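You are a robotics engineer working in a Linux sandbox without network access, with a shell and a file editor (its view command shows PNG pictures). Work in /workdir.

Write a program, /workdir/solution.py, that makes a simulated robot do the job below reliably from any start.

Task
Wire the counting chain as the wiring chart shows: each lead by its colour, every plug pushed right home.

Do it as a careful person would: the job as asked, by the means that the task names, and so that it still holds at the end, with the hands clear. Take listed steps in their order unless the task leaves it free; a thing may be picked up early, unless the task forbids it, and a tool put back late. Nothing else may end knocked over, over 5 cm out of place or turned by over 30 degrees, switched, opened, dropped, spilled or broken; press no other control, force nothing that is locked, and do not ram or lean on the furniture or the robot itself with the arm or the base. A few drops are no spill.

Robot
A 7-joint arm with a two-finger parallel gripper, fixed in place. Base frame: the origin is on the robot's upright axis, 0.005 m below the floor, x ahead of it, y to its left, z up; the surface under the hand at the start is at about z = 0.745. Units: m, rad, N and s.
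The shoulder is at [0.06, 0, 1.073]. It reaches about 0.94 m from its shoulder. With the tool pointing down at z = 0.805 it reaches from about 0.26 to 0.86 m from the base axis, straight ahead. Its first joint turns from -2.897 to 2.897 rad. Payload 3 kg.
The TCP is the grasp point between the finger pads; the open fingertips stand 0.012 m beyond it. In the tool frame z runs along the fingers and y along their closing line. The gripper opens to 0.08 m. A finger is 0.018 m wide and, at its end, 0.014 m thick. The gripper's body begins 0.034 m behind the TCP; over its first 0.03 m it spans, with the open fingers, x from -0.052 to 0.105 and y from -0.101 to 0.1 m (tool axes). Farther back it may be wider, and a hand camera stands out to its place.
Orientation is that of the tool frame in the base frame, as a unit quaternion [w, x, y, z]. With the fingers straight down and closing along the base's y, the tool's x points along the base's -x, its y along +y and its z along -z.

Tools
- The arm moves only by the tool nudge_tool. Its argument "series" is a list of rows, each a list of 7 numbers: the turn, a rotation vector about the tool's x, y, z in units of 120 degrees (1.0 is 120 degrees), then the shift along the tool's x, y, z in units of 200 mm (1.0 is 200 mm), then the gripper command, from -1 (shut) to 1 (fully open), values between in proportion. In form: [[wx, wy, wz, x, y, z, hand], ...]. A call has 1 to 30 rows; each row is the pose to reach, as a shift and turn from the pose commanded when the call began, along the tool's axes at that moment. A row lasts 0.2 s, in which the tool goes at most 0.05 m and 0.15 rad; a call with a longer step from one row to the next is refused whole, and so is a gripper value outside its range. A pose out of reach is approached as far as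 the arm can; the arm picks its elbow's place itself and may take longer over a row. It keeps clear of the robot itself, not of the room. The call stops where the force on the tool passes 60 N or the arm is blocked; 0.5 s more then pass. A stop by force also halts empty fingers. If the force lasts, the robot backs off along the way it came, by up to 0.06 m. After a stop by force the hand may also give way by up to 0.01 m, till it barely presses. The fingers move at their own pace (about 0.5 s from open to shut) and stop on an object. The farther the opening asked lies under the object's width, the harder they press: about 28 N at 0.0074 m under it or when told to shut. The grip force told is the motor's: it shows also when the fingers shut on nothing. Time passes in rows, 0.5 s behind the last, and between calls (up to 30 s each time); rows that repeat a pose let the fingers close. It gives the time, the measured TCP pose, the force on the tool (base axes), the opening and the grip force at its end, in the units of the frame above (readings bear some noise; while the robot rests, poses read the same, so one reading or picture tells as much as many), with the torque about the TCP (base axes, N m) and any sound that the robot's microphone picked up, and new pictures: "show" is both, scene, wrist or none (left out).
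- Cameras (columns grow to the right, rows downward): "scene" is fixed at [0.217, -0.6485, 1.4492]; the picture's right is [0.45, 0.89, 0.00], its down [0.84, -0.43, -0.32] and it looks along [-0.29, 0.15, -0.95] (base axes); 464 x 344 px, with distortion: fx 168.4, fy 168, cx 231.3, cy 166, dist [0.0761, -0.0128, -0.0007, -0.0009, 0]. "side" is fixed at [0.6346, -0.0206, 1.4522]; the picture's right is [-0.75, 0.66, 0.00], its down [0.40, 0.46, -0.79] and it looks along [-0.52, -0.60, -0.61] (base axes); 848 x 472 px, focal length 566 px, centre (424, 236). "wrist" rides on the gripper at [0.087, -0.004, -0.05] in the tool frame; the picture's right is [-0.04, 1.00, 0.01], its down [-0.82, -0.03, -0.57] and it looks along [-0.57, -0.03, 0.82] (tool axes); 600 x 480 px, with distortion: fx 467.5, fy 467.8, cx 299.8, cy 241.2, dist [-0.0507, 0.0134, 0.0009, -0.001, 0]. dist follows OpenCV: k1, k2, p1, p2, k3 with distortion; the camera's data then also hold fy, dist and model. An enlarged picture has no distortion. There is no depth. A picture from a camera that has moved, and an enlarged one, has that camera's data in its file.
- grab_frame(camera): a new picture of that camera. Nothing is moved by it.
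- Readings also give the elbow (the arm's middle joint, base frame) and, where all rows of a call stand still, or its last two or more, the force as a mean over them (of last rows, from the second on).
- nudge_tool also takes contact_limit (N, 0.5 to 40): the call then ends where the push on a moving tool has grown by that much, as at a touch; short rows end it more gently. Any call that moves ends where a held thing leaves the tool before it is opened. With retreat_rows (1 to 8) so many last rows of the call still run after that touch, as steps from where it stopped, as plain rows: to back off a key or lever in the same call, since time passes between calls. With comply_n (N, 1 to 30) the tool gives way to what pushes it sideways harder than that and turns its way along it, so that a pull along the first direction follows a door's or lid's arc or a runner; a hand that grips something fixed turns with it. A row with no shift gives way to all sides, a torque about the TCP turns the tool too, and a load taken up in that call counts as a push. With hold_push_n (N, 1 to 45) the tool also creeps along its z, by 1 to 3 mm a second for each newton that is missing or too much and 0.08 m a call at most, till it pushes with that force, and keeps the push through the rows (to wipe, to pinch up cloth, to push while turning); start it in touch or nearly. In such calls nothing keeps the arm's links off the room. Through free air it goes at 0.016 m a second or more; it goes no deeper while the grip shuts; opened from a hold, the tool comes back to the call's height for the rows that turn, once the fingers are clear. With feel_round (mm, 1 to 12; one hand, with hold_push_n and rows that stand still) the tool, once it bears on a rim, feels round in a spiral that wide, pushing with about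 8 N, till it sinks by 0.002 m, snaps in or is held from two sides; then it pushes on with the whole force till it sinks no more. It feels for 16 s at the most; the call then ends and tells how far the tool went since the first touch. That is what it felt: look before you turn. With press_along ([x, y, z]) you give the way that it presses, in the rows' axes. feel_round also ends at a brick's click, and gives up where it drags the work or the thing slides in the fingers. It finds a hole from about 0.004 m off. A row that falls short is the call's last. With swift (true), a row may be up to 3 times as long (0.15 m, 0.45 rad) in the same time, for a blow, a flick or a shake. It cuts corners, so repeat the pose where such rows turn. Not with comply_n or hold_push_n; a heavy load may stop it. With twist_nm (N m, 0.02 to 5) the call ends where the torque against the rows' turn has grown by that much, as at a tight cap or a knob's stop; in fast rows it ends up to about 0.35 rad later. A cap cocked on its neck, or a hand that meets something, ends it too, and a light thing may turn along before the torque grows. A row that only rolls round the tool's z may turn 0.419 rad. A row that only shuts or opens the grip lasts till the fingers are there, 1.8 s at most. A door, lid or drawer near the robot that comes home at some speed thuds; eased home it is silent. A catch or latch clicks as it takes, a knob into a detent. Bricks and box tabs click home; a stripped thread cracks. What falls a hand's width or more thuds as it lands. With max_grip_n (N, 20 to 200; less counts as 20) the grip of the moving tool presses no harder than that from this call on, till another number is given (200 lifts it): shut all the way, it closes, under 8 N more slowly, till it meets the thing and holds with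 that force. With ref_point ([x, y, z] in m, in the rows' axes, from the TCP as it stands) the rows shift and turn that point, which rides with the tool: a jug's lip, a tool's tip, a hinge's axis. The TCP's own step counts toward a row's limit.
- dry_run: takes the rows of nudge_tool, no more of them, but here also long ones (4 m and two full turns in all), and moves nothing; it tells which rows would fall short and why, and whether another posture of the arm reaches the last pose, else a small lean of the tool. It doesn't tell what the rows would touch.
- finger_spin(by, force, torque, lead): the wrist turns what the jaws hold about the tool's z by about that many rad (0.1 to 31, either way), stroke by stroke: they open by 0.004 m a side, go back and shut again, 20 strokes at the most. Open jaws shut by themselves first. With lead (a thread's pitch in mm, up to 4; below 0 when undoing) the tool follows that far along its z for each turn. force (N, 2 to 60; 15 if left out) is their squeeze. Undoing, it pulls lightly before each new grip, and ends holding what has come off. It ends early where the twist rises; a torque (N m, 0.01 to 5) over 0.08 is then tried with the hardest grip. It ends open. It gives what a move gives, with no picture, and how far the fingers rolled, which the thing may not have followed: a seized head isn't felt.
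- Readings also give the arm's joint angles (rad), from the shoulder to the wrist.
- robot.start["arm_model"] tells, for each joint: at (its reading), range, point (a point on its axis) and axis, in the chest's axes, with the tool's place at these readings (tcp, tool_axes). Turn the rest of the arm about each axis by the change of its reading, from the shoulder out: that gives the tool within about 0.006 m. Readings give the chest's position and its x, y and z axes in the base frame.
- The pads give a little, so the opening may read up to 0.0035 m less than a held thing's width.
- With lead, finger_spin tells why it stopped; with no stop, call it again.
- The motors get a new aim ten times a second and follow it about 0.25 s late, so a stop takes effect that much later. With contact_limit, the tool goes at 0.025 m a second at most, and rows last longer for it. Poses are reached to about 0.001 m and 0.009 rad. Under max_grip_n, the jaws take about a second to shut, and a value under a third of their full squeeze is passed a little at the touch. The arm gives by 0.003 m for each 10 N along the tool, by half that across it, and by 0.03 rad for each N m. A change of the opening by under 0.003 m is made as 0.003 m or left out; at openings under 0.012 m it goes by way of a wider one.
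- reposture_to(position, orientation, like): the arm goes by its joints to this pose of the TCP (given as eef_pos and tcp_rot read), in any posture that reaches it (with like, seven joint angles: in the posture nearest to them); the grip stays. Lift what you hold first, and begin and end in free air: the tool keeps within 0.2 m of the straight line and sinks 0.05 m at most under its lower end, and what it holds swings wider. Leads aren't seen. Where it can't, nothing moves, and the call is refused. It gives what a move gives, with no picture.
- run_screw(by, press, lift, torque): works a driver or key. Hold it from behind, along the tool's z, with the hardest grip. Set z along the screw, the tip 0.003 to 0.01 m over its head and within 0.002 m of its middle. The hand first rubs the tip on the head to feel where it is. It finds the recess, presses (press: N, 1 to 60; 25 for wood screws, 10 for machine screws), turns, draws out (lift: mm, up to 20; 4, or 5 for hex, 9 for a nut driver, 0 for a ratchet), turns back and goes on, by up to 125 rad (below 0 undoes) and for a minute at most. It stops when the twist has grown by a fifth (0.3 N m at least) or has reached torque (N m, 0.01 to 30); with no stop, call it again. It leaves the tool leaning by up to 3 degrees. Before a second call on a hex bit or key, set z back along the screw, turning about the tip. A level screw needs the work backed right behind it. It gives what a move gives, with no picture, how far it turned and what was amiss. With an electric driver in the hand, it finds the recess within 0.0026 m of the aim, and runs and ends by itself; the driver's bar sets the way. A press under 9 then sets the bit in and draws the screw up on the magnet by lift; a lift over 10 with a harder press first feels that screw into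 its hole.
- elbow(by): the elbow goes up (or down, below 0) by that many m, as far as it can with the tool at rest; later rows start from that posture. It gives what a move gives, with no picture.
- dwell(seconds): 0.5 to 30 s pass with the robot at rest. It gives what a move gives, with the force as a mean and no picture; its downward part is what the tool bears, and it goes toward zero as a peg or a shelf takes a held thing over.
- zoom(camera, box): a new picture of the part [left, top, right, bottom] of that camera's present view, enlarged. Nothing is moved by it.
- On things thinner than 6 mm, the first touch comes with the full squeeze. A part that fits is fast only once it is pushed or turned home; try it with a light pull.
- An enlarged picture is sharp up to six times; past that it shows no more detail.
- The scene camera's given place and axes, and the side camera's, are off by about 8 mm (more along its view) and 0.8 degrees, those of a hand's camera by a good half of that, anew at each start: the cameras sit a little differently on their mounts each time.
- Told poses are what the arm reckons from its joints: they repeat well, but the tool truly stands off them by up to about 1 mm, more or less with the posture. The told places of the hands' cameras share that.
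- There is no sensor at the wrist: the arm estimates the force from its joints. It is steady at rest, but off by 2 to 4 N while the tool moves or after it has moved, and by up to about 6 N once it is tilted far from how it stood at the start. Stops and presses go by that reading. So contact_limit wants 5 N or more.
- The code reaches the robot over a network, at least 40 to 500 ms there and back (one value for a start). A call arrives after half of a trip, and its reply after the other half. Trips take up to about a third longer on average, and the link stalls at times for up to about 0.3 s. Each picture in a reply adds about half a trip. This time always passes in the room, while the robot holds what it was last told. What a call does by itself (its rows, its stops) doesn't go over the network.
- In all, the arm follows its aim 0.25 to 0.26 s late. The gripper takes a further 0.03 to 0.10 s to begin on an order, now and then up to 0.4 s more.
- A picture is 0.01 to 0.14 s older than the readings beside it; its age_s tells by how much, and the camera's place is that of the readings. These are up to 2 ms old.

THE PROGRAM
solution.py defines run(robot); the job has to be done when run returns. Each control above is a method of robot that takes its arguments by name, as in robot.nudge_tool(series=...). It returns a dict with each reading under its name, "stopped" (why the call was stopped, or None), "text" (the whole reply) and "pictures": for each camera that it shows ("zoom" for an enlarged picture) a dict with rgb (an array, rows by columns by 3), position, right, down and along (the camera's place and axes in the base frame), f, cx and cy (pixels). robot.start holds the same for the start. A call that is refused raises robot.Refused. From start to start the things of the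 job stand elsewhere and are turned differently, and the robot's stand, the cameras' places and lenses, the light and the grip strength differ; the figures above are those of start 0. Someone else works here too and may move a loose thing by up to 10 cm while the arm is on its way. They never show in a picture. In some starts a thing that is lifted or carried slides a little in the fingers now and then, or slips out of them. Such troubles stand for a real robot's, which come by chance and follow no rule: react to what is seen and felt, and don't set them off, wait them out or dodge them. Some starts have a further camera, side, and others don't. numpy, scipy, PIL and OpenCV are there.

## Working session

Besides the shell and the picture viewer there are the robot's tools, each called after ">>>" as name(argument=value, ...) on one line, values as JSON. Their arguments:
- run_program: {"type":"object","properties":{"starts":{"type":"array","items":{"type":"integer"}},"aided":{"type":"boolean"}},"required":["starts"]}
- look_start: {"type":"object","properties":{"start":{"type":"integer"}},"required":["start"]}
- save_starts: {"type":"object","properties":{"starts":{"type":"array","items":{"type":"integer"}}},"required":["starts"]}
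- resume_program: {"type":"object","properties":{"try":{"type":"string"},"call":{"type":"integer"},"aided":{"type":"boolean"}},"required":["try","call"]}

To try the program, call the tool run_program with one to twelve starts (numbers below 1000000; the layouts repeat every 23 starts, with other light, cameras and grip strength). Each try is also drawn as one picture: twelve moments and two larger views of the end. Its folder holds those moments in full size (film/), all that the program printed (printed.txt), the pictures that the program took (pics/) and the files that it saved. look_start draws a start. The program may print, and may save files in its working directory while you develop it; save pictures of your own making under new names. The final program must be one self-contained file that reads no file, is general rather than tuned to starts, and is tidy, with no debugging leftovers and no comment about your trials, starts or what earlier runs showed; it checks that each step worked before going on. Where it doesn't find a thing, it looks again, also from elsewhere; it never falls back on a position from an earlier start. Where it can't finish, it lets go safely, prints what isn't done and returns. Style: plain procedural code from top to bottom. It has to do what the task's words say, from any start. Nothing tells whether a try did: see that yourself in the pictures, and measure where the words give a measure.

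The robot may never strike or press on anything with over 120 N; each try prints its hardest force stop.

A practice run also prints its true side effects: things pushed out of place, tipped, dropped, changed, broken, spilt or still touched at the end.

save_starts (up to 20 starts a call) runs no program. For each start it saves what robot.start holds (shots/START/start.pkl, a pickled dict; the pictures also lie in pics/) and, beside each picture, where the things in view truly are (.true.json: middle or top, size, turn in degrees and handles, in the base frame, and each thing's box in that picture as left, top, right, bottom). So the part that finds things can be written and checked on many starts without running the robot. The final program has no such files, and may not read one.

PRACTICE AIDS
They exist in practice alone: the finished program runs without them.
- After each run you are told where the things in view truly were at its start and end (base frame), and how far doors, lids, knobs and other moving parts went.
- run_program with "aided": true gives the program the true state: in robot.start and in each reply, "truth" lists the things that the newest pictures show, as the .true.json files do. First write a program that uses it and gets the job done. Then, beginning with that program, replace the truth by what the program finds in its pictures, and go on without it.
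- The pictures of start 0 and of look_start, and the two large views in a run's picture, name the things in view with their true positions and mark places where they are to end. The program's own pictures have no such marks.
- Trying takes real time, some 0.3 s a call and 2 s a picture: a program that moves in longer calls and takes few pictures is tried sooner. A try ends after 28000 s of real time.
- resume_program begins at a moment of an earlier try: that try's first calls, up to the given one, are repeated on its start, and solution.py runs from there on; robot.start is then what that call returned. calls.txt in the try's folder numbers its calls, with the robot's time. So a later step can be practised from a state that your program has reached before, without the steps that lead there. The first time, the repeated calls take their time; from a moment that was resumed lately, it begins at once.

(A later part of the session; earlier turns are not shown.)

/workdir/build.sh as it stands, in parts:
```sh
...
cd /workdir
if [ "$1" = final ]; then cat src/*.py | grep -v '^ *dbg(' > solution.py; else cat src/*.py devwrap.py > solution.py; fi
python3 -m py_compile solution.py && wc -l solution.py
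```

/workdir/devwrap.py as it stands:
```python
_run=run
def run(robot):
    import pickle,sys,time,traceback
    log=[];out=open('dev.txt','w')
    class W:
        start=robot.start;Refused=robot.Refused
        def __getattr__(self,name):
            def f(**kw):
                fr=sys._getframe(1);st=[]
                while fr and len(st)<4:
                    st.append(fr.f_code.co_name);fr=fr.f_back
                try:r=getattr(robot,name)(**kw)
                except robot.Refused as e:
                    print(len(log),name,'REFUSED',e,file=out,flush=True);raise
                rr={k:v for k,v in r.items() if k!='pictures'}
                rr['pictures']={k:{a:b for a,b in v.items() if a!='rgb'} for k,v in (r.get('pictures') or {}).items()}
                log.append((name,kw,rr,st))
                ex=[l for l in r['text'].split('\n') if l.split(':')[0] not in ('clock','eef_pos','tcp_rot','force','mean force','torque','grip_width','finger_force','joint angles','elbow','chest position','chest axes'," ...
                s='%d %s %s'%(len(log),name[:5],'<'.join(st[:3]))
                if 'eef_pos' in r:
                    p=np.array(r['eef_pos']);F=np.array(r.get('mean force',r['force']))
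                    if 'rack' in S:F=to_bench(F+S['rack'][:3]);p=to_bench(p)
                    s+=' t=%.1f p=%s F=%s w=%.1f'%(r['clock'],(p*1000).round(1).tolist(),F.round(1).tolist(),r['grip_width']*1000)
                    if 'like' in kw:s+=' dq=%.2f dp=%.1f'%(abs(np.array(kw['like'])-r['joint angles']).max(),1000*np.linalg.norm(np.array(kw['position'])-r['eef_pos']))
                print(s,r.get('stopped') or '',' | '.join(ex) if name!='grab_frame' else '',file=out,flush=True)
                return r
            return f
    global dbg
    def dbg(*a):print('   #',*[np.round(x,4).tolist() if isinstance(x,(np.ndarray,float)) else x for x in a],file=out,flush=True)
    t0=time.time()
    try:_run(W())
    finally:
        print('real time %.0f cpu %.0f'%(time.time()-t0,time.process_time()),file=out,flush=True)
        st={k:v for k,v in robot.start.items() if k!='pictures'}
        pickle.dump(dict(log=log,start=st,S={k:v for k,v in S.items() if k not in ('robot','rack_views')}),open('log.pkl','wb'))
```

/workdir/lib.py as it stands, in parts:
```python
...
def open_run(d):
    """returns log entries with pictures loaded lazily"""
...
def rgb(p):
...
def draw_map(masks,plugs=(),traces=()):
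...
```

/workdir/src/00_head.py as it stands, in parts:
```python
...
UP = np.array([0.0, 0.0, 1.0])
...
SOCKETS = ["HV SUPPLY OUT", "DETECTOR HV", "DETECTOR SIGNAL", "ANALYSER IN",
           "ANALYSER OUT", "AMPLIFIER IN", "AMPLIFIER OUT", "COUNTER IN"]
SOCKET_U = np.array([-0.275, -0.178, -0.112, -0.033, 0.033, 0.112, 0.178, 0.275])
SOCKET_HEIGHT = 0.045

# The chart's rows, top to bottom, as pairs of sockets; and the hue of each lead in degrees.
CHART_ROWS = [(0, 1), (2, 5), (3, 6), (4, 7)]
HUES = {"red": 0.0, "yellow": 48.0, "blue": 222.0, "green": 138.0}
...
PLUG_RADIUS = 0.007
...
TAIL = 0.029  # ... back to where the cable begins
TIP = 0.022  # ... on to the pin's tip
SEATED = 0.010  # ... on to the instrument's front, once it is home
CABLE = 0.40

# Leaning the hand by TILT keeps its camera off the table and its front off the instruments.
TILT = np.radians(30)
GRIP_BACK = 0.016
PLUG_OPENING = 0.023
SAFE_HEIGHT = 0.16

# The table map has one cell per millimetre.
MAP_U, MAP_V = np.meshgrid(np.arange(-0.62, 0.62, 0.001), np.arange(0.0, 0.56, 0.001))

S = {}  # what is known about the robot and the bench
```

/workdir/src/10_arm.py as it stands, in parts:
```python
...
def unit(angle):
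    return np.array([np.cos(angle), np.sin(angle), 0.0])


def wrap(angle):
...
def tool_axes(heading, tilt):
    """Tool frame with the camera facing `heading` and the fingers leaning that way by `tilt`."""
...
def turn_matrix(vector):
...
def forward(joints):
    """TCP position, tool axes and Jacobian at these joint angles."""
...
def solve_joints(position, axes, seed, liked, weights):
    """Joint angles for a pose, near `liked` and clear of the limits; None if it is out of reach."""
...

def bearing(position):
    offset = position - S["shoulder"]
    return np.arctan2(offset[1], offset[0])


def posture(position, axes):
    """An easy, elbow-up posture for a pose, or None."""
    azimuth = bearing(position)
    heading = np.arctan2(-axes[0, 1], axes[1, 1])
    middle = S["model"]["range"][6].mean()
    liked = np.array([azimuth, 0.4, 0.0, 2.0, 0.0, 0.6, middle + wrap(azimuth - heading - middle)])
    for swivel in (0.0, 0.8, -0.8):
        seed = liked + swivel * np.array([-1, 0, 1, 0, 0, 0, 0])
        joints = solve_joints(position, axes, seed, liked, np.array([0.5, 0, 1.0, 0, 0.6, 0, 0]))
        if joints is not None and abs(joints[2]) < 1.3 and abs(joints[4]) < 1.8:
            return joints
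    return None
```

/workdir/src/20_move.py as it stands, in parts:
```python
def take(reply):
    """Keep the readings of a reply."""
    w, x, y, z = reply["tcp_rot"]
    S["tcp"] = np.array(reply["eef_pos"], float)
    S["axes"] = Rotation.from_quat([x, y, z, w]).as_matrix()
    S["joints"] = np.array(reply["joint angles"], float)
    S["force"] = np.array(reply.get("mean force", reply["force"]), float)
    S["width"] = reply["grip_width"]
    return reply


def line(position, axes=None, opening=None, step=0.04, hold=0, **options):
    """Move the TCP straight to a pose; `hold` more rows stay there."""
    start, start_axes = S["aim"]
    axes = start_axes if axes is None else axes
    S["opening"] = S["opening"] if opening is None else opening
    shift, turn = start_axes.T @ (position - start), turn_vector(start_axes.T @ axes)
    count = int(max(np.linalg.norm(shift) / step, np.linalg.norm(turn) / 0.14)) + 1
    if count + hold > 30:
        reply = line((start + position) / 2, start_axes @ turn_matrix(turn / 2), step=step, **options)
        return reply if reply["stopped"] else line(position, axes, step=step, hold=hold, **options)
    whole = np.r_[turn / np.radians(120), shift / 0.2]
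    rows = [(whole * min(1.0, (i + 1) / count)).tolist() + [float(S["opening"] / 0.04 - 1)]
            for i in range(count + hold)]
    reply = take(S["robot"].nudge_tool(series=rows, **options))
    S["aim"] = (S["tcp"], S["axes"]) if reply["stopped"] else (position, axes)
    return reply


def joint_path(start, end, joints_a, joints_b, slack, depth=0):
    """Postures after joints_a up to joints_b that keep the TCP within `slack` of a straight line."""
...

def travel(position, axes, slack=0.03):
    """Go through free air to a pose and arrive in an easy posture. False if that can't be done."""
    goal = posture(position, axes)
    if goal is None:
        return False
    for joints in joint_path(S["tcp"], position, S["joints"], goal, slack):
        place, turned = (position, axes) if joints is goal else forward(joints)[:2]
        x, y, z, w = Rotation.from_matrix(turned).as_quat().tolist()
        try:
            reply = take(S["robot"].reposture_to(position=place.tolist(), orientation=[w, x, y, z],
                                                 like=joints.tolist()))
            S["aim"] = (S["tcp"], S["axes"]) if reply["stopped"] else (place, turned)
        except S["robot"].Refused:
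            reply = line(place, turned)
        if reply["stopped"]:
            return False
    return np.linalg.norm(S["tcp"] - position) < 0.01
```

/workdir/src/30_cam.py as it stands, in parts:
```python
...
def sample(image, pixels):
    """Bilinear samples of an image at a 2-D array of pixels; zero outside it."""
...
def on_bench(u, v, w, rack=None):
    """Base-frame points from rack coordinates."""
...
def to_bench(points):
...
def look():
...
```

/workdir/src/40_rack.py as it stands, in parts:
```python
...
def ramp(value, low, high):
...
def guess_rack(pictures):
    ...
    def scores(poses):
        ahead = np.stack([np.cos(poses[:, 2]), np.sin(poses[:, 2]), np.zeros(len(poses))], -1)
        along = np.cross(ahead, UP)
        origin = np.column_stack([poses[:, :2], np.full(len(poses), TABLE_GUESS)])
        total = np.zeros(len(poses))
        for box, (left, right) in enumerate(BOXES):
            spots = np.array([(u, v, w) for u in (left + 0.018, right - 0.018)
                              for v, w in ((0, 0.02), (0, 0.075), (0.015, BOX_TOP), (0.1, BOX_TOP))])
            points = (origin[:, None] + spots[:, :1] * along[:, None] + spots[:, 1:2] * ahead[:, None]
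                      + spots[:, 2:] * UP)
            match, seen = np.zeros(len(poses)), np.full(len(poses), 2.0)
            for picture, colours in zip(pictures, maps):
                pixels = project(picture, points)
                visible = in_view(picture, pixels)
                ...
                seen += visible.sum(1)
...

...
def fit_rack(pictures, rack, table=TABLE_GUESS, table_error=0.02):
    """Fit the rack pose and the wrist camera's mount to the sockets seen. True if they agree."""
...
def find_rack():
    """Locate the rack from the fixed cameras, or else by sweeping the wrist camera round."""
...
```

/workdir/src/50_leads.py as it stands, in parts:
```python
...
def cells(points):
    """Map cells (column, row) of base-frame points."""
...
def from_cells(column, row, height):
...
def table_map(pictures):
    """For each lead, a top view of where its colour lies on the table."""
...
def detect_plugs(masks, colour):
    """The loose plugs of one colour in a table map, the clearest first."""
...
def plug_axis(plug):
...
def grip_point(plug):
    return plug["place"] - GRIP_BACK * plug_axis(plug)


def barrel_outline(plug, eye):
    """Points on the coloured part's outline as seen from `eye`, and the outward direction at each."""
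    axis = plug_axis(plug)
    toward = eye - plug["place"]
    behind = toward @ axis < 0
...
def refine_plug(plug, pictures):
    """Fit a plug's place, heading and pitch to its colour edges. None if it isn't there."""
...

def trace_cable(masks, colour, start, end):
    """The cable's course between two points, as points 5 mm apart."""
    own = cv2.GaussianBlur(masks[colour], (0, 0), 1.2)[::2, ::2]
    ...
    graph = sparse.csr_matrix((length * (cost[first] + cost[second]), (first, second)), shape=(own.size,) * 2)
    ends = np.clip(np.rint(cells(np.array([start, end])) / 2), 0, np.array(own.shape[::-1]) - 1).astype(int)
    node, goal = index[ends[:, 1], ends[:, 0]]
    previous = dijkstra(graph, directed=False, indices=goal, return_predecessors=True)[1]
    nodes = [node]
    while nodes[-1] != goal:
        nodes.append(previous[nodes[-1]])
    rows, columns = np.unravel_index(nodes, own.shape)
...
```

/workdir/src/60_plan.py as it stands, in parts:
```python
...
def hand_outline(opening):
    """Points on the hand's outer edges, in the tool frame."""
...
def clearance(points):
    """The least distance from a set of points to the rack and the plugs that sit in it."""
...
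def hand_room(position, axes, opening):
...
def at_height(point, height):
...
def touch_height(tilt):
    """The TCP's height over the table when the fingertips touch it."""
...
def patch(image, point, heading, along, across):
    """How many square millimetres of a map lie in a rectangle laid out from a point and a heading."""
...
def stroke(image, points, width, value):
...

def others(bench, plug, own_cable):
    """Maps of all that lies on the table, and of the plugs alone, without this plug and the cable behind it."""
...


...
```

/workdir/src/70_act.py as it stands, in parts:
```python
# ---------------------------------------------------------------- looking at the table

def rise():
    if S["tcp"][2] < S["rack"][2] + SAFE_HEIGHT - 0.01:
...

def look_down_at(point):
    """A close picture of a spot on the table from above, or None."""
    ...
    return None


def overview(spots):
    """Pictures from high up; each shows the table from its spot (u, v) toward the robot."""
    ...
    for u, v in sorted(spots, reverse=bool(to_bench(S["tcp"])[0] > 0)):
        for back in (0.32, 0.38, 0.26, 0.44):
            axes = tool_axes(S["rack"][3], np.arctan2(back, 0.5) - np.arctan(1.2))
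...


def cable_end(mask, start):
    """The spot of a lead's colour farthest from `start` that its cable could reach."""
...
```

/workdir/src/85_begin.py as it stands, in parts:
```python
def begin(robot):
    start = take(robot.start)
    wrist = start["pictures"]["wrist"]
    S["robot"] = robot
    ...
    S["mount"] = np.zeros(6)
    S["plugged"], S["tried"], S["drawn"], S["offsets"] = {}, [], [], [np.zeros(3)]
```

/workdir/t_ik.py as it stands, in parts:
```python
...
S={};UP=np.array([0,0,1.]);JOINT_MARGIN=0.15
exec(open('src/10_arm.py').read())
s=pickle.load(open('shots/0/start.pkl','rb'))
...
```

```bash
cd /workdir && cp -r src src_v1 && python3 - <<'E'
import re
def sub(f,a,b):
    s=open(f).read();assert a in s,(f,a);open(f,'w').write(s.replace(a,b))
sub('src/00_head.py','''# The chart's rows, top to bottom, as pairs of sockets; and the hue of each lead in degrees.
CHART_ROWS = [(0, 1), (2, 5), (3, 6), (4, 7)]''','''# The wiring chart, as each lead's pair of sockets; and each lead's hue in degrees.
CHART = {"red": (0, 1), "yellow": (2, 5), "blue": (3, 6), "green": (4, 7)}''')
sub('src/00_head.py','CABLE = 0.40\n','')
sub('src/00_head.py','SAFE_HEIGHT = 0.16\n','SAFE_HEIGHT = 0.16\nCARRY_HEIGHT = 0.075\nTAUT = 9.0  # a pull of so many newtons means that a lead is caught\n')
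sub('src/10_arm.py','np.array([np.cos(angle), np.sin(angle), 0.0])','np.array([np.cos(angle), np.sin(angle), 0.0 * angle]).T')
s=open('src/10_arm.py').read();s=s[:s.index('def bearing')]+'''def bearing(position):
    offset = position - S["shoulder"]
    return np.arctan2(offset[..., 1], offset[..., 0])


def posture(position, axes):
    """An easy posture for a pose, with the elbow up and the forearm untwisted, or None."""
    low, high = S["model"]["range"].T
    azimuth, heading, middle = bearing(position), np.arctan2(-axes[0, 1], axes[1, 1]), (low[6] + high[6]) / 2
    liked = np.array([azimuth, 0.4, 0.0, 2.0, 0.0, 0.6, middle + wrap(azimuth - heading - middle)])
    weights = np.array([0.25, 0, 0.35, 0, 2.0, 0, 0])

    def strain(joints):
        near_limit = np.maximum(0, 0.25 - np.minimum(joints - low, high - joints))
        return weights @ (joints - liked) ** 2 + 30 * near_limit @ near_limit

    found = [solve_joints(position, axes, liked + swivel * np.array([-1, 0, 1, 0, 0, 0, 0]), liked, weights)
             for swivel in (0.0, 0.8, -0.8)]
    return min((joints for joints in found if joints is not None and np.abs(joints[[2, 4]]).max() < 1.8),
               key=strain, default=None)


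def posture_above(position, axes, height):
    """The posture, `height` over a pose, from which the arm comes straight down into an easy one."""
    joints = posture(position, axes)
    for part in (1 / 3, 2 / 3, 1):
        if joints is not None:
            joints = solve_joints(position + part * height * UP, axes, joints, joints, np.ones(7))
    return joints


'''
open('src/10_arm.py','w').write(s)
f='src/20_move.py'
sub(f,'''    S["width"] = reply["grip_width"]
    return reply
''','''    S["width"], S["stopped"], S["text"] = reply["grip_width"], reply.get("stopped"), reply.get("text", "")


def arrived(reply, position, axes):
    """Keep the readings of a move and note the pose that is now commanded. True if it ran to its end."""
    take(reply)
    whole = not S["stopped"] and "out of reach" not in S["text"]
    S["aim"] = (position, axes) if whole else (S["tcp"], S["axes"])
    return whole
''')
sub(f,'''`hold` more rows stay there."""''','''`hold` more rows stay there. True if it gets there."""''')
sub(f,'''        reply = line((start + position) / 2, start_axes @ turn_matrix(turn / 2), step=step, **options)
        return reply if reply["stopped"] else line(position, axes, step=step, hold=hold, **options)
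''','''        return (line((start + position) / 2, start_axes @ turn_matrix(turn / 2), step=step, **options)
                and line(position, axes, step=step, hold=hold, **options))
''')
sub(f,'''    reply = take(S["robot"].nudge_tool(series=rows, **options))
    S["aim"] = (S["tcp"], S["axes"]) if reply["stopped"] else (position, axes)
    return reply
''','''    return arrived(S["robot"].nudge_tool(series=rows, **options), position, axes)


def grip(opening):
    line(S["aim"][0], opening=opening, hold=3)
''')
s=open(f).read();s=s[:s.index('def travel')]+'''def travel(position, axes, slack=0.03, descent=0.0):
    """Go through free air to a pose, in a posture fit to go down by `descent`. True if it gets there."""
    goal = posture_above(position - descent * UP, axes, descent)
    if goal is None:
        return False
    for joints in joint_path(S["tcp"], position, S["joints"], goal, slack):
        place, turned = (position, axes) if joints is goal else forward(joints)[:2]
        x, y, z, w = Rotation.from_matrix(turned).as_quat().tolist()
        try:
            arrived(S["robot"].reposture_to(position=place.tolist(), orientation=[w, x, y, z], like=joints.tolist()),
                    place, turned)
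        except S["robot"].Refused:
            line(place, turned)
        if S["stopped"]:
            return False
    return np.linalg.norm(S["tcp"] - position) < 0.01


def haul(position, axes=None):
    """Go to a pose slowly enough to stop and give way if a lead draws taut. True if it gets there."""
    start, axes = S["tcp"], S["aim"][1] if axes is None else axes
    for _ in range(5):
        whole = line(position, axes, step=0.012, contact_limit=TAUT)
        if np.linalg.norm(S["force"]) > TAUT:
            dbg('NOTE taut', S["force"])
            back = start - S["tcp"]
            line(S["tcp"] + back * 0.03 / max(0.03, np.linalg.norm(back)), step=0.008)
            return False
        if whole:
            return True
        if not S["stopped"]:
            dbg('NOTE short')
            ahead = position - S["tcp"]
            travel(S["tcp"] + ahead * 0.005 / max(0.005, np.linalg.norm(ahead)), S["axes"], slack=0.012)
    return False


'''
open(f,'w').write(s)
f='src/50_leads.py'
s=open(f).read()
s=s.replace('''def trace_cable(masks, colour, start, end):
    """The cable's course between two points, as points 5 mm apart."""''','''def trace_cable(masks, colour, start, end):
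    """The cable's course as points 5 mm apart; with no `start`, from as far back as it can be followed."""''')
s=s.replace('''    ends = np.clip(np.rint(cells(np.array([start, end])) / 2), 0, np.array(own.shape[::-1]) - 1).astype(int)
    node, goal = index[ends[:, 1], ends[:, 0]]
    previous = dijkstra(graph, directed=False, indices=goal, return_predecessors=True)[1]
    nodes = [node]
    while nodes[-1] != goal:
''','''
    def node(point):
        return np.ravel_multi_index(np.rint(cells(point)[::-1] / 2).astype(int), own.shape, mode="clip")

    effort, previous = dijkstra(graph, directed=False, indices=node(end), return_predecessors=True)
    if start is None:
        effort[own.ravel() < 0.65] = np.inf
        nodes = [np.argmax(np.where(effort < effort.min() + 2000, effort, -1))]
    else:
        nodes = [node(start)]
    while previous[nodes[-1]] >= 0:
''')
s=s.replace('''    return plug["place"] - GRIP_BACK * plug_axis(plug)

''','''    return plug["place"] - GRIP_BACK * plug_axis(plug)


def tail(plug):
    return plug["place"] - TAIL * plug_axis(plug)

''')
open(f,'w').write(s)
sub('src/40_rack.py','ahead = np.stack([np.cos(poses[:, 2]), np.sin(poses[:, 2]), np.zeros(len(poses))], -1)','ahead = unit(poses[:, 2])')
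sub('src/85_begin.py','    start = take(robot.start)\n','    start = robot.start\n    take(start)\n')

f='src/60_plan.py'
s=open(f).read();s=s[:s.index('def others')]+'''def others(bench, plugs, cable):
    """Maps of all that lies on the table, and of the plugs alone, but for these plugs and this stretch of cable."""
    colour = plugs[0]["colour"]
    own = bench["masks"][colour].copy()
    foreign = sum(bench["masks"].values()) - own
    stroke(own, cable, 14, 0)
    for plug in plugs:
        stroke(own, [plug["place"], tail(plug)], 26, 0)
        stroke(foreign, [plug["place"], plug["place"] + TIP * plug_axis(plug)], 16, 0)
    bodies = np.zeros_like(own)
    for lead in bench["leads"]:
        for other in lead["plugs"]:
            if all(other is not plug for plug in plugs):
                stroke(bodies, [other["place"] + ahead * plug_axis(other) for ahead in (-0.015, 0.012)], 14, 1)
    return np.minimum(own + foreign + bodies, 1), bodies


def free_space(image):
    """A map of the distance to the nearest thing in a map."""
    return cv2.distanceTransform((image < 0.5).astype(np.uint8), cv2.DIST_L2, 3) / 1000


def arch_depth(points, colours):
    """How deep points lie in the ground that these leads hang over once they are plugged in."""
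    u, v, _ = np.moveaxis(to_bench(points), -1, 0)
    depth = np.full(u.shape, -1.0)
    for colour in colours:
        left, right = SOCKET_U[list(CHART[colour])]
        depth = np.maximum(depth, np.minimum(np.minimum(u - left, right - u) + 0.01, 0.225 - 0.24 * (right - left) - v))
    return depth


def finished():
    return [colour for colour, sockets in CHART.items() if S["plugged"].issuperset(sockets)]


def repeats(kind, point):
    return sum(done == kind and np.linalg.norm((place - point)[:2]) < 0.015 for done, place in S["tried"])


# ---------------------------------------------------------------- choosing what to do

def can_reach(point, axes):
    return posture_above(at_height(point, 0.01), axes, SAFE_HEIGHT - 0.01) is not None


def grasp_heading(plug, margin):
    """The heading in which the leaning hand can take this plug off the table, or None."""
    position = at_height(grip_point(plug), touch_height(TILT))
    for heading in plug["heading"] + np.radians([0, -6, 6, -12, 12] + ([] if margin else [-17, 17])):
        axes = tool_axes(heading, TILT)
        if (abs(wrap(heading - S["rack"][3])) < 2.5 and -2.2 < wrap(heading - bearing(position))
                and hand_room(position, axes, PLUG_OPENING) > 0.004 + margin and can_reach(position, axes)):
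            return heading
    return None


def crowding(bench, plug):
    """From 0 to 1: how much lies where the fingers and the camera go to take this plug."""
    everything, bodies = others(bench, [plug], plug["cable"][:16])
    point, span = grip_point(plug), PLUG_OPENING / 2 + 0.015
    area = (patch(everything, point, plug["heading"], (-0.008, 0.012), (-span, span))
            + patch(bodies, point, plug["heading"], (-0.012, 0.018), (-span, span))
            + patch(bodies, point, plug["heading"], (-0.12, -0.1), (-0.016, 0.016)))
    return min(1.0, area / 50)


def overlaid(bench, lead):
    """How many other leads cross over this one."""
    spots = cells(lead["cable"])[None]
    hidden = sample(bench["masks"][lead["colour"]], spots) < 0.5
    return sum(np.any(hidden & (sample(mask, spots) > 0.5)) for mask in bench["masks"].values())


def follow(plug, index, path):
    """Where a plug and its cable are dragged when the cable's point `index` goes along each of some paths."""
    links = np.vstack([plug["cable"][index:1:-4], at_height(tail(plug), 0.002), at_height(plug["place"], 0.002)])
    lengths = np.linalg.norm(np.diff(links, axis=0), axis=1)
    chain = np.repeat(links[:, None], path.shape[1], 1)
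    for chain[0] in path:
        for i, length in enumerate(lengths):
            gap = chain[i] - chain[i + 1]
            chain[i + 1] += gap * np.maximum(0, 1 - length / (np.linalg.norm(gap, axis=1, keepdims=True) + 1e-9))
    return chain


def lie_cost(chain, space, arches):
    """How badly a plug would lie at the end of each of these chains, with those leads plugged in."""
    pointing = chain[-1] - chain[-2]
    headings = np.arctan2(pointing[:, 1], pointing[:, 0])
    spots = chain[-1] - pointing * GRIP_BACK / TAIL + 0.013 * UP
    ahead, aside, above = (hand_outline(PLUG_OPENING) @ tool_axes(0.0, TILT).T).T[..., None]
    room = clearance(spots[:, None] + ahead * unit(headings)[:, None] + aside * unit(headings + np.pi / 2)[:, None]
                     + above * UP)
    at_grip, at_sleeve = sample(space, cells(np.stack([spots, chain[-1]])))
    radius, slant = np.linalg.norm((spots - S["shoulder"])[:, :2], axis=1), wrap(headings - bearing(spots))
    depth = arch_depth(chain, arches)
    return (3 * ramp(room, 0.03, 0.0) + 20 * np.maximum(-room, 0)
            + 2 * ramp(at_grip, 0.032, 0.012) + ramp(at_sleeve, 0.02, 0.008)
            + 3 * ramp(np.abs(slant - 0.2), 1.3, 2.6) + 3 * ramp(radius - 0.1 * np.cos(slant), 0.70, 0.80)
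            + 3 * ramp(radius + 0.25 * np.minimum(slant ** 2, 0.7), 0.56, 0.48)
            + 2 * ramp(depth[-1], -0.03, 0.02) + 20 * np.maximum(depth.max(0), 0))


def cable_grips(lead, index, everything, own):
    """Ways to take hold of a cable at one of its points, the best first: (cost, heading, slant, tilt, opening)."""
    point, course = lead["cable"][index], lead["cable"][index - 2] - lead["cable"][index + 2]
    grips = []
    for slant in np.radians([0, -20, 20, -35, 35, -50, 50, -60, 60, -70, 70]):
        for tilt, half_finger in ((0.0, 0.009), (0.45, 0.005)):
            opening = 2 * (0.007 + half_finger * abs(np.sin(slant))) / np.cos(slant)
            for flip in (0, np.pi):
                heading = np.arctan2(course[1], course[0]) + slant + flip
                if (opening > 0.08 or abs(wrap(heading - S["rack"][3])) > 2.0 or wrap(heading - bearing(point)) < -1.7
                        or hand_room(at_height(point, touch_height(tilt)), tool_axes(heading, tilt), opening) < 0.005):
                    continue
                along, inner = (-half_finger - 0.002, half_finger + 0.003), opening / 2
                area = (patch(everything, point, heading, along, (-inner - 0.017, inner + 0.017))
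                        + patch(own, point, heading, along, (inner, inner + 0.015))
                        + patch(own, point, heading, along, (-inner - 0.015, -inner)))
                grips.append((slant ** 2 + 2 * tilt + 5 * min(1.0, area / 50), heading, slant, tilt, opening))
    return sorted(grips)


def draw_pose(plan, part):
    """The tool's pose when that part of a draw is done."""
    point = plan["point"] + part * (plan["end"] - plan["point"])
    return (at_height(point, CARRY_HEIGHT if arch_depth(plan["point"], finished()) > 0 else 0.036),
            tool_axes(plan["heading"] + part ** 2 * plan["turn"], plan["tilt"] * (1 - part ** 2)))


def plan_draw(bench, lead, arches):
    """The best way to draw a lead by its cable to where its plugs can be taken, clear of these leads' arches."""
    cable, own = lead["cable"], bench["masks"][lead["colour"]]
    everything, _ = others(bench, lead["plugs"], cable)
    space = free_space(everything)
    showing = sample(cv2.dilate(own, np.ones((3, 3))), cells(cable)[None])[0] > 0.5
    ends = on_bench(*np.meshgrid(np.arange(-0.42, 0.43, 0.03), np.arange(0.11, 0.40, 0.02)), 0.002).reshape(-1, 3)
    ends = ends[np.abs(np.linalg.norm((ends - S["shoulder"])[:, :2], axis=1) - 0.53) < 0.21]
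    between = on_bench(SOCKET_U[list(CHART[lead["colour"]])].mean(), 0, 0)
    plans = []
    for index in range(5, len(cable) - (4 if lead["anchor"] is None else 26), 3):
        point = cable[index]
        grips = cable_grips(lead, index, everything, own) if showing[index - 1:index + 2].all() else []
        if not grips:
            continue
        path = point + np.linspace(0, 1, 25)[:, None, None] * (ends - point)
        chains = [follow(plug, held, path) for plug, held in zip(lead["plugs"], (index, len(cable) - 1 - index))]
        lengths = np.linalg.norm(ends - point, axis=1)
        moved = np.max([np.linalg.norm(chain[-1] - plug["place"], axis=1)
                        for chain, plug in zip(chains, lead["plugs"])], axis=0)
        costs = (2 * repeats("draw", point) + 2 * (arch_depth(point, finished()) > 0.01) + 3 * lengths
                 + 2 * ramp(lengths, 0.09, 0.03) + 3 * ramp(moved, 0.03, 0.01)
                 + 0.4 * ramp(sample(space, cells(ends)[None])[0], 0.025, 0.01)
                 + 3 * (arch_depth(ends, finished()) > -0.02))
        for chain in chains:
            slack = 1 - np.linalg.norm(np.diff(chain, axis=0), axis=2).sum(0) / (0.02 * len(chain) - 0.01)
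            costs += (lie_cost(chain, space, arches) + 3 * ramp(slack, 0.15, 0.6)
                      + 1.5 * ramp(np.linalg.norm(chain[-1] - between, axis=1), 0.3, 0.55))
        if lead["anchor"] is not None:
            costs[np.linalg.norm(ends - lead["anchor"], axis=1) > 0.005 * (len(cable) - index) - 0.035] = np.inf
        for choice in np.argsort(costs)[:4]:
            # The hand turns with the cable, which runs through it mainly as the shorter end does.
            legs = [chain[2, choice] - ends[choice] for chain in chains] + [cable[-1] - ends[choice]]
            share = ramp(index / len(cable), 0.15, 0.85)
            course = (1 - share) * legs[0] / np.linalg.norm(legs[0]) - share * legs[1] / np.linalg.norm(legs[1])
            before = cable[index - 2] - cable[index + 2]
            swing = np.arctan2(np.cross(before, course)[2], before @ course)
            for cost, heading, slant, tilt, opening in grips[:2]:
                off = wrap(heading - S["rack"][3]) + wrap(S["rack"][3] - bearing(ends[choice]))
                turn = np.clip(off + swing - slant, -1.6, 2.2) - off
                plans.append({"cost": costs[choice] + cost + 0.5 * abs(swing - slant - turn), "colour": lead["colour"],
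                              "point": point, "end": ends[choice], "heading": heading, "turn": turn, "tilt": tilt,
                              "opening": opening})
                dbg(plans[-1].update(s=index * 5, guess=[(to_bench(c[-1, choice])[:2].round(3).tolist(), round(np.degrees(wrap(np.arctan2(*(c[-1, choice] - c[-2, choice])[1::-1]) - S["rack"][3])))) for c in chains]), quiet=True)
    for plan in sorted(plans, key=lambda plan: plan["cost"]):
        way = [draw_pose(plan, part) for part in np.linspace(0, 1, 10)]
        if (np.isfinite(plan["cost"]) and all(hand_room(*pose, 0.02) > 0.005 for pose in way)
                and can_reach(*way[0]) and can_reach(*way[-1]) and posture(*way[5]) is not None):
            return plan
    return None


def first_plug(bench, lead):
    """Which of a lead's plugs to take, as (trouble, preference, plug); trouble from 3 up calls for a draw first."""
    space = free_space(others(bench, lead["plugs"], lead["cable"])[0])
    choices = [(np.inf, 0.0, None)]
    for plug, other in zip(lead["plugs"], lead["plugs"][::-1]):
        failures = repeats("plug", plug["place"])
        if not plug["seen"] or failures > 2 or grasp_heading(plug, 0.003) is None:
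            continue
        trouble, folding = 10 * crowding(bench, plug) + 2 * failures, 0.0
        if other is not plug:
            u = SOCKET_U[plug["socket"]]
            corners = [plug["cable"][0], on_bench(u, 0.15, 0.002), on_bench(u, 0.04, 0.002)]
            path = np.vstack([np.linspace(a, b, 20) for a, b in zip(corners, corners[1:])])[:, None]
            trouble += lie_cost(follow(other, len(other["cable"]) - 1, path), space, finished())[0]
            outward = np.sign(plug["socket"] - other["socket"])
            folding = 5 * max(0.0, 0.3 - outward * (u - to_bench(other["place"])[0]))
        choices.append((trouble, folding, plug))
    return min(choices, key=lambda choice: (choice[0] >= 3, choice[0] + choice[1]))


def in_the_way(lead, colour):
    return (arch_depth(lead["cable"], [colour]).max() > 0.015
            or any(arch_depth(plug["place"], [colour]) > -0.005 for plug in lead["plugs"]))


def choose_step(bench):
    """The next thing to do, as a function and its argument, or None.

    Loose leads are drawn out of the ground that a lead will hang over before it is plugged in."""
    options = []
    for lead in bench["leads"]:
        trouble, folding, plug = first_plug(bench, lead)
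        draws = S["drawn"].count(lead["colour"])
        blockers = [other for other in bench["leads"] if other is not lead and other["anchor"] is None
                    and S["drawn"].count(other["colour"]) < 3 and in_the_way(other, lead["colour"])]
        blockers.sort(key=lambda other: overlaid(bench, other) - 10 * to_bench(other["cable"])[:, 1].mean())
        rank = (min(trouble + folding, 4) + 3 * len(blockers) + overlaid(bench, lead) + 3 * max(0, draws - 3)
                + 10 * to_bench(lead["cable"])[:, 1].mean() - 10 * (lead["anchor"] is not None))
        dbg(lead["colour"], *[(p["socket"], p["seen"], to_bench(p["place"])[:2].round(3).tolist(), round(np.degrees(wrap(p["heading"] - S["rack"][3])))) for p in lead["plugs"]], 'len', len(lead["cable"]), 'trouble', float(trouble), 'fold', float(folding), 'block', len(blockers), 'rank', float(rank))
        options.append((rank, lead, blockers, plug, trouble < 3 + 2 * max(0, draws - 1)))
    for _, lead, blockers, plug, ready in sorted(options, key=lambda option: option[0]):
        for other in blockers:
            plan = plan_draw(bench, other, set(CHART) - {other["colour"]})
            if plan is not None:
                return draw_clear, plan
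        plan = None if ready else plan_draw(bench, lead, finished())
        if plan is not None:
            return draw_clear, plan
        if plug is not None:
            return plug_in, plug
    return None


'''
open(f,'w').write(s)

f='src/70_act.py'
s=open(f).read()
mid=s[s.index('def look_down_at'):s.index('def cable_end')].replace('(0.32, 0.38, 0.26, 0.44)','(0.38, 0.32, 0.44, 0.26)')
open(f,'w').write('''# ---------------------------------------------------------------- looking at the table

'''+mid+'''def read_lead(masks, pictures, colour):
    """A lead that isn't plugged in at both ends: its cable, and its loose plugs with their sockets."""
    empty = [socket for socket in CHART[colour] if socket not in S["plugged"]]
    anchor = on_bench(SOCKET_U[sum(CHART[colour]) - empty[0]], 0.03, 0.002) if len(empty) == 1 else None
    plugs = []
    for plug in detect_plugs(masks, colour)[:len(empty)]:
        nearest = min(pictures, key=lambda picture: np.linalg.norm(picture["position"] - plug["place"]))
        plugs.append(dict(refine_plug(plug, [nearest]) or plug, seen=True))
    ends = [tail(plug) for plug in plugs] + ([] if anchor is None else [anchor])
    while len(ends) < 2:
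        # A plug that can't be made out is taken to lie where its cable ends.
        row, column = np.unravel_index(cv2.blur(masks[colour], (25, 25)).argmax(), MAP_U.shape)
        course = trace_cable(masks, colour, None, ends[0] if ends else from_cells(column, row, 0.002))
        if len(course) < 12 or masks[colour].sum() < 300:
            return None
        pointing = course[0] - course[5]
        plugs.insert(0, {"colour": colour, "seen": False, "place": course[0], "pitch": 0.0,
                         "heading": np.arctan2(pointing[1], pointing[0])})
        ends.insert(0, tail(plugs[0]))
    cable = trace_cable(masks, colour, *ends)
    for plug, course in zip(plugs, (cable, cable[::-1])):
        plug["cable"] = course
    for plug, socket in zip(sorted(plugs, key=lambda plug: to_bench(plug["place"])[0]), empty):
        plug["socket"] = socket
    return {"colour": colour, "cable": cable, "plugs": plugs, "anchor": anchor}


def read_table(pictures):
    masks = table_map(pictures)
    leads = [read_lead(masks, pictures, colour) for colour in CHART if colour not in finished()]
    return {"masks": masks, "leads": [lead for lead in leads if lead],
            "whole": all(lead and all(plug["seen"] for plug in lead["plugs"]) for lead in leads)}


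def survey_table():
    """Look over the table, and further afield if a plug is missing."""
    pictures = overview([(-0.2, -0.02), (0.2, -0.02)])
    bench = read_table(pictures)
    if bench["whole"]:
        return bench
    dbg('NOTE missing')
    return read_table(pictures + overview([(-0.36, -0.04), (-0.16, 0.14), (0.0, -0.08), (0.2, 0.14), (0.4, -0.04)]))


# ---------------------------------------------------------------- handling

def hover(point, axes):
    return travel(at_height(point, SAFE_HEIGHT), axes, descent=SAFE_HEIGHT - 0.01)


def rise():
    """Lift the empty hand clear of the leads; where one clings to it, slacken that lead and try again."""
    for _ in range(6):
        if to_bench(S["tcp"])[2] > SAFE_HEIGHT - 0.005 and np.linalg.norm(S["force"]) < TAUT:
            return
        start = S["tcp"]
        line(at_height(start, SAFE_HEIGHT + 0.04), step=0.012, contact_limit=TAUT)
        if np.linalg.norm(S["force"]) > TAUT:
            dbg('NOTE caught', S["force"])
            eased = start + 0.025 * unit(np.arctan2(S["force"][1], S["force"][0]))
            line(start, step=0.012, contact_limit=20)
            if hand_room(eased, S["axes"], S["opening"]) > 0.003:
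                line(eased, step=0.005, contact_limit=TAUT)


def touch_down(point, tilt):
    """Lower the fingertips onto the table and ease them off it again. False if something is under them."""
    floor = touch_height(tilt)
    if line(at_height(point, floor + 0.018), step=0.02):
        line(at_height(point, floor - 0.0025), step=0.003, hold=2, contact_limit=9)
    height = to_bench(S["tcp"])[2]
    dbg('touch', float(height - floor))
    line(at_height(point, height + 0.0005))
    return height < floor + 0.0025


def feel_table(bench):
    """Find the table's height by touch, at a bare spot, and fit the rack again with it."""
    space = np.minimum(free_space(sum(bench["masks"].values())), 0.06) - 0.06 * np.hypot(MAP_U, MAP_V - 0.12)
    space[(MAP_V < 0.09) | (MAP_V > 0.32) | (np.abs(MAP_U) > 0.34)] = -np.inf
    row, column = np.unravel_index(space.argmax(), space.shape)
    spot, tilt = from_cells(column, row, 0), 0.2
    if hover(spot, tool_axes(S["rack"][3], tilt)):
        line(at_height(spot, touch_height(tilt) + 0.012), opening=PLUG_OPENING)
        line(at_height(spot, touch_height(tilt) - 0.008), step=0.001, contact_limit=7)
        if S["stopped"] and abs(to_bench(S["tcp"])[2] - touch_height(tilt)) < 0.006:
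            dbg('table', float(to_bench(S["tcp"])[2] - touch_height(tilt)))
            fit_rack(S["rack_views"], S["rack"], S["tcp"][2] - touch_height(tilt), 0.0003)
        line(at_height(spot, SAFE_HEIGHT))


def draw_clear(plan):
    """Take a lead by its cable and draw it, so that its plugs come to lie where the hand can get at them."""
    S["tried"].append(("draw", plan["point"]))
    picture = look_down_at(plan["point"])
    if picture is None:
        return
    rows, columns = np.nonzero(table_map([picture])[plan["colour"]] > 0.6)
    seen = from_cells(columns, rows, 0.002)
    distance = np.linalg.norm(seen - plan["point"], axis=1)
    if not len(seen) or distance.min() > 0.012:
        dbg('NOTE cable gone')
        return
    point, tilt = seen[distance < distance.min() + 0.004].mean(0), plan["tilt"]
    axes = tool_axes(plan["heading"], tilt)
    shortfall = 0.004 - hand_room(at_height(point, touch_height(tilt)), axes, plan["opening"])
    point = point - max(0.0, shortfall) * unit(S["rack"][3])
    if not hover(point, axes):
        return
    line(at_height(point, CARRY_HEIGHT), opening=plan["opening"])
    touch_down(point, tilt)
    grip(0.0)
    dbg('NOTE w', round(S["width"] * 1000, 1))
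    if S["width"] > 0.0005:
        S["drawn"].append(plan["colour"])
        for part in (0, 1 / 3, 2 / 3, 1):
            if not haul(*draw_pose(plan, part)) or S["width"] < 0.0005:
                dbg('NOTE draw ended', part)
                break
        low = at_height(S["aim"][0], 0.02)
        if hand_room(low, S["axes"], 0.02) > 0.003:
            line(low, step=0.005, contact_limit=8)
    grip(max(0.016, S["width"] + 0.008))


def holding_plug():
    return 0.0115 < S["width"] < 0.0148


def pick_up(plug):
    """Take a plug off the table by its barrel. True if the fingers hold it."""
    above = look_down_at(plug["place"])
    seen = None if above is None else refine_plug(plug, [above])
    heading = None if seen is None else grasp_heading(seen, 0.0)
    if heading is None or not hover(grip_point(seen), tool_axes(heading, TILT)):
        dbg('NOTE no close-up', seen is None, heading)
        return False
    dbg('above', to_bench(seen["place"]), float(np.degrees(wrap(seen["heading"] - S["rack"][3]))), float(seen["agreeing"]))
    line(at_height(grip_point(seen), CARRY_HEIGHT), opening=PLUG_OPENING)
    seen = refine_plug(seen, [above, look()])
    dbg('hover', *([None] if seen is None else [to_bench(seen["place"]), float(np.degrees(wrap(seen["heading"] - S["rack"][3]))), float(np.degrees(seen["pitch"])), float(seen["agreeing"])]))
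    if seen is None or to_bench(seen["place"])[2] > 0.013 or abs(seen["pitch"]) > 0.2:
        dbg('NOTE raised')
        return False
    point = at_height(grip_point(seen), touch_height(TILT))
    if hand_room(point, S["aim"][1], PLUG_OPENING) < 0.002 or not touch_down(point, TILT):
        dbg('NOTE no touch')
        return False
    grip(0.0)
    if holding_plug():
        return True
    dbg('NOTE bad width', S["width"])
    grip(max(PLUG_OPENING, S["width"] + 0.006))
    return False


def at_socket(socket, depth, offset=(0.0, 0.0)):
    """Where the TCP stands, `depth` from the instrument's front, when the held plug is in line with a socket."""
    aside, higher = np.median(S["offsets"], axis=0) + offset
    return on_bench(SOCKET_U[socket] + aside, depth, SOCKET_HEIGHT + touch_height(TILT) - PLUG_RADIUS + higher)


def carry_to(socket):
    """Bring the held plug in front of a socket. False if it is lost or held back on the way."""
    u, v, _ = to_bench(S["tcp"])
    square = tool_axes(S["rack"][3], TILT)
    for position, axes in ((on_bench(u, v, 0.04), None), (on_bench(u, max(v, 0.135), CARRY_HEIGHT), None),
                           (on_bench(SOCKET_U[socket], 0.125, CARRY_HEIGHT), square)):
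        if not haul(position, axes) or not holding_plug():
            return False
    travel(*S["aim"], slack=0.012)
    return haul(on_bench(SOCKET_U[socket], 0.052, 0.07)) and holding_plug()


def press(position):
    """Push the held plug on from this position until it snaps home and sits firm. True if it snapped."""
    u, depth, w = to_bench(position)
    snapped = entered = False
    while depth > GRIP_BACK + SEATED - 0.018 and holding_plug():
        depth -= 0.003
        whole = line(on_bench(u, depth, w), step=0.003, hold=2)
        now, push = to_bench(S["tcp"]), -S["force"] @ unit(S["rack"][3])
        snapped = snapped or "snap" in S["text"]
        if not entered and now[1] < GRIP_BACK + TIP - 0.004:
            u, w, entered = now[0], now[2], True
        if not whole or push > (45 if entered and not snapped else 18):
            break
    return snapped


def push_home(socket):
    """Feel the held plug's pin into a socket and push it home. True if it snapped in."""
    rim = GRIP_BACK + TIP
    for offset in ((0, 0), (0, 0.004), (0, -0.004), (0.004, 0), (-0.004, 0), (0, 0.008)):
        before = at_socket(socket, rim + 0.006, offset)
        if not holding_plug() or not haul(before):
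            return False
        dbg('inhand', look() is None)
        if press(at_socket(socket, rim, offset)):
            S["offsets"].append(np.median(S["offsets"], axis=0) + to_bench(S["tcp"])[::2]
                                - to_bench(at_socket(socket, 0))[::2])
            dbg('snap', (1000 * np.r_[S["offsets"][-1], to_bench(S["tcp"])[1]]).round(1), round(-S["force"] @ unit(S["rack"][3])))
            return True
        dbg('NOTE miss', round(1000 * to_bench(S["tcp"])[1], 1), round(-S["force"] @ unit(S["rack"][3])))
        line(before, step=0.004)
    return False


def leave_socket():
    """Take the push off a seated plug, let go and back away."""
    line(S["tcp"], step=0.004)
    grip(PLUG_OPENING + 0.004)
    haul(S["aim"][0] + 0.03 * UP - 0.01 * unit(S["rack"][3]))


def plug_in(plug):
    """Take one plug from the table to its socket; lay it back if it doesn't go in."""
    S["tried"].append(("plug", plug["place"]))
    if not pick_up(plug):
        return
    origin, axes = S["aim"]
    if carry_to(plug["socket"]) and push_home(plug["socket"]):
        S["plugged"].add(plug["socket"])
        leave_socket()
        return
    dbg('NOTE not in', S["width"])
    u, v, _ = to_bench(S["tcp"])
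    if S["width"] > 0.0005 and haul(on_bench(u, max(v, 0.135), CARRY_HEIGHT)):
        haul(at_height(origin, CARRY_HEIGHT), axes)
        line(at_height(S["aim"][0], touch_height(TILT) + 0.003), step=0.005, contact_limit=8)
    grip(PLUG_OPENING)


def check_socket(socket):
    """Look whether a plug still sits right home; if that isn't plain, feel for it and push it again."""
    colour = next(colour for colour, sockets in CHART.items() if socket in sockets)
    seated = {"colour": colour, "place": on_bench(SOCKET_U[socket], SEATED, SOCKET_HEIGHT),
              "heading": S["rack"][3], "pitch": 0.0}
    picture = look_down_at(on_bench(SOCKET_U[socket], 0.04, 0))
    seen = None if picture is None else refine_plug(seated, [picture])
    dbg('NOTE', socket, None if seen is None else (1000 * (to_bench(seen["place"]) - to_bench(seated["place"])))[:2].round(1))
    if seen is not None and np.linalg.norm(seen["place"] - seated["place"]) < 0.002:
        return
    position = at_socket(socket, GRIP_BACK + SEATED + 0.004)
    if not travel(at_height(position, SAFE_HEIGHT), tool_axes(S["rack"][3], TILT), descent=0.11):
        return
    line(position + 0.03 * UP, opening=PLUG_OPENING + 0.004)
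    haul(position)
    grip(0.0)
    if S["width"] < 0.006:
        S["plugged"].remove(socket)
    dbg('NOTE felt', S["width"])
    press(S["aim"][0])
    leave_socket()
    rise()


''')
open('src/90_run.py','w').write('''def run(robot):
    begin(robot)
    if not find_rack():
        print("Not done: the instruments weren't found, so no lead is plugged in.")
        return
    feel_table(survey_table())
    for _ in range(45):
        step = choose_step(survey_table())
        if step is not None:
            action, subject = step
            dbg('STEP', subject["colour"], *([subject["socket"]] if "socket" in subject else ['draw', round(float(subject["cost"]), 1), 's', subject["s"], to_bench(subject["point"])[:2].round(3), to_bench(subject["end"])[:2].round(3), 'head', round(np.degrees(wrap(subject["heading"] - S["rack"][3]))), round(np.degrees(subject["turn"])), 'tilt', subject["tilt"], 'open', round(1000 * subject["opening"])]))
            dbg('guess', subject.get("guess"))
            action(subject)
            rise()
        if step is None or len(S["plugged"]) == len(SOCKETS):
            believed = sorted(S["plugged"])
            for socket in believed:
                check_socket(socket)
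            if len(S["plugged"]) == len(believed):
                break
    overview([(0.0, -0.08)])
    for colour, sockets in CHART.items():
        for socket in sockets:
            if socket not in S["plugged"]:
                print(f"Not done: the {colour} lead isn't in {SOCKETS[socket]}.")
''')
sub('src/85_begin.py','{}, [], [], [np.zeros(3)]','set(), [], [], [np.zeros(2)]')
sub('devwrap.py',"def dbg(*a):print(","def dbg(*a,quiet=False):quiet or print(")
sub('lib.py',"def dbg(*a):print(","def dbg(*a,quiet=False):quiet or print(")
E
./build.sh && cat > t_plan.py <<'E'
from lib import *
ims=[]
for a in sys.argv[1:]:
    d,c,*pl=a.split(':');L,pics=open_run(glob.glob(f'runs/{d}')[0])
    S["plugged"], S["tried"], S["drawn"]=set(map(int,pl[0])) if pl else set(), [], []
    ps=[rgb(p) for p in pics if p['call']<=int(c)][-2:]
    t=time.time();b=read_table(ps);t1=time.time();st=choose_step(b)
    print(a,st and (st[0],st[1]['colour'],st[1].get('socket'),st[1].get('cost'),st[1].get('s'),st[1].get('guess')),round(t1-t,1),round(time.time()-t1,1))
    im=draw_map(b['masks'],[p for l in b['leads'] for p in l['plugs']],[l['cable'] for l in b['leads']])
    if st and 'end' in st[1]:
        p=st[1];cv2.arrowedLine(im,*cells(np.array([p['point'],p['end']])).round().astype(int),(0,0,0),2,tipLength=.05)
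        print('   head',np.degrees([wrap(p['heading']-S['rack'][3]),p['turn']]).round(),p['tilt'],p['opening'])
        for (q,h) in p['guess']:cv2.circle(im,cells(on_bench(*q,0)).round().astype(int),8,(255,0,255),2)
    ims.append(cv2.resize(im[:450,120:1120],None,fx=.5,fy=.5,interpolation=cv2.INTER_AREA))
while len(ims)%3: ims.append(ims[0]*0+255)
cv2.imwrite('v/a.png',np.vstack([np.hstack(ims[i:i+3]) for i in range(0,len(ims),3)]))
E
sed -i 's/^for _f in sorted.*/&\ndraw_clear_,plug_in_=draw_clear,plug_in/' lib.py; python3 t_plan.py 009_start22:33 009_start0:32 009_start3:31 009_start3:473:1234567 009_start0:373:234567 009_start0:141:5 | sed 's/<function \(\w*\) at \w*>/\1/; s/np.float64//g'
```

```text
1258 solution.py
   # red (1, True, [0.391, 0.108], -95) (0, True, [-0.053, 0.151], 88) len 78 trouble 1.3068 fold 2.1274 block 2 rank 10.7628
   # yellow (2, True, [-0.242, 0.144], 72) (5, True, [0.195, 0.089], -91) len 78 trouble 4.5756 fold 0.0 block 1 rank 8.1728
   # blue (6, True, [0.362, 0.185], -60) (3, True, [-0.061, 0.237], 111) len 78 trouble 0.0 fold 0.307 block 3 rank 11.7402
   # green (4, True, [-0.229, 0.205], 99) (7, True, [0.212, 0.139], -84) len 78 trouble 3.759 fold 0.603 block 2 rank 11.7251
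009_start22:33 (draw_clear, 'red', None, (4.927442844115805), 115, [([0.344, 0.267], 29), ([0.223, 0.166], 66)]) 1.1 0.8
   head [-74. 107.] 0.0 0.014
   # red (1, True, [0.286, 0.12], -81) (0, True, [-0.146, 0.089], 108) len 78 trouble 3.6388 fold 1.6578 block 2 rank 13.0752
   # yellow (2, True, [-0.256, 0.042], 90) (5, True, [0.19, 0.041], -89) len 78 trouble inf fold 0.0 block 2 rank 10.4301
   # blue (6, True, [0.261, 0.307], -101) (3, True, [-0.181, 0.246], 80) len 78 trouble 0.0 fold 0.0 block 3 rank 11.7601
   # green (4, True, [-0.325, 0.148], 91) (7, True, [0.108, 0.089], -71) len 78 trouble 3.9141 fold 1.1248 block 2 rank 11.4442
009_start0:32 (draw_clear, 'green', None, (1.0047402435318133), 220, [([-0.007, 0.206], 65), ([0.053, 0.212], 34)]) 1.3 0.7
   head [-79. 138.] 0.0 0.014
   # red (1, True, [0.345, 0.108], -94) (0, True, [-0.099, 0.075], 86) len 78 trouble inf fold 0.0 block 1 rank 8.9205
   # yellow (2, True, [-0.186, 0.104], 23) (5, True, [0.156, 0.029], -48) len 78 trouble 3.6157 fold 0.1589 block 1 rank 8.2698
   # blue (6, True, [0.329, 0.242], -111) (3, True, [-0.083, 0.319], 105) len 78 trouble 0.0816 fold 0.1935 block 2 rank 9.7055
   # green (4, True, [-0.192, 0.253], 118) (7, True, [0.217, 0.311], -116) len 78 trouble 0.2727 fold 0.0 block 2 rank 8.633
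009_start3:31 (draw_clear, 'red', None, (2.8630852775137363), 175, [([-0.051, 0.259], -51), ([-0.028, 0.23], -41)]) 1.0 0.7
   head [43. 86.] 0.0 0.029694579930435155
   # red (0, True, [-0.054, 0.024], 24) len 79 trouble inf fold 0.0 block 0 rank -3.7281
009_start3:473:1234567 (draw_clear, 'red', None, (2.5532412168611005), 130, [([-0.07, 0.175], -49)]) 0.5 0.3
   head [-34. -15.] 0.0 0.014
009_start0:373:234567 None 0.5 0.0
   # red (1, True, [0.246, 0.11], -107) (0, True, [-0.126, 0.212], 163) len 78 trouble inf fold 0.0 block 1 rank 8.9936
   # yellow (2, True, [-0.222, 0.087], 42) len 78 trouble 0.0 fold 0.0 block 2 rank -1.7409
   # blue (6, True, [0.261, 0.307], -101) (3, True, [-0.181, 0.246], 81) len 78 trouble 0.0 fold 0.0 block 2 rank 8.7612
   # green (4, True, [-0.311, 0.152], 70) (7, True, [0.049, 0.122], -26) len 78 trouble 0.0 fold 1.4192 block 1 rank 6.516
009_start0:141:5 (draw_clear, 'green', None, (1.3519988936363645), 355, [([-0.077, 0.225], 88), ([0.24, 0.25], 72)]) 1.1 0.7
   head [-23.  95.] 0.0 0.014
```

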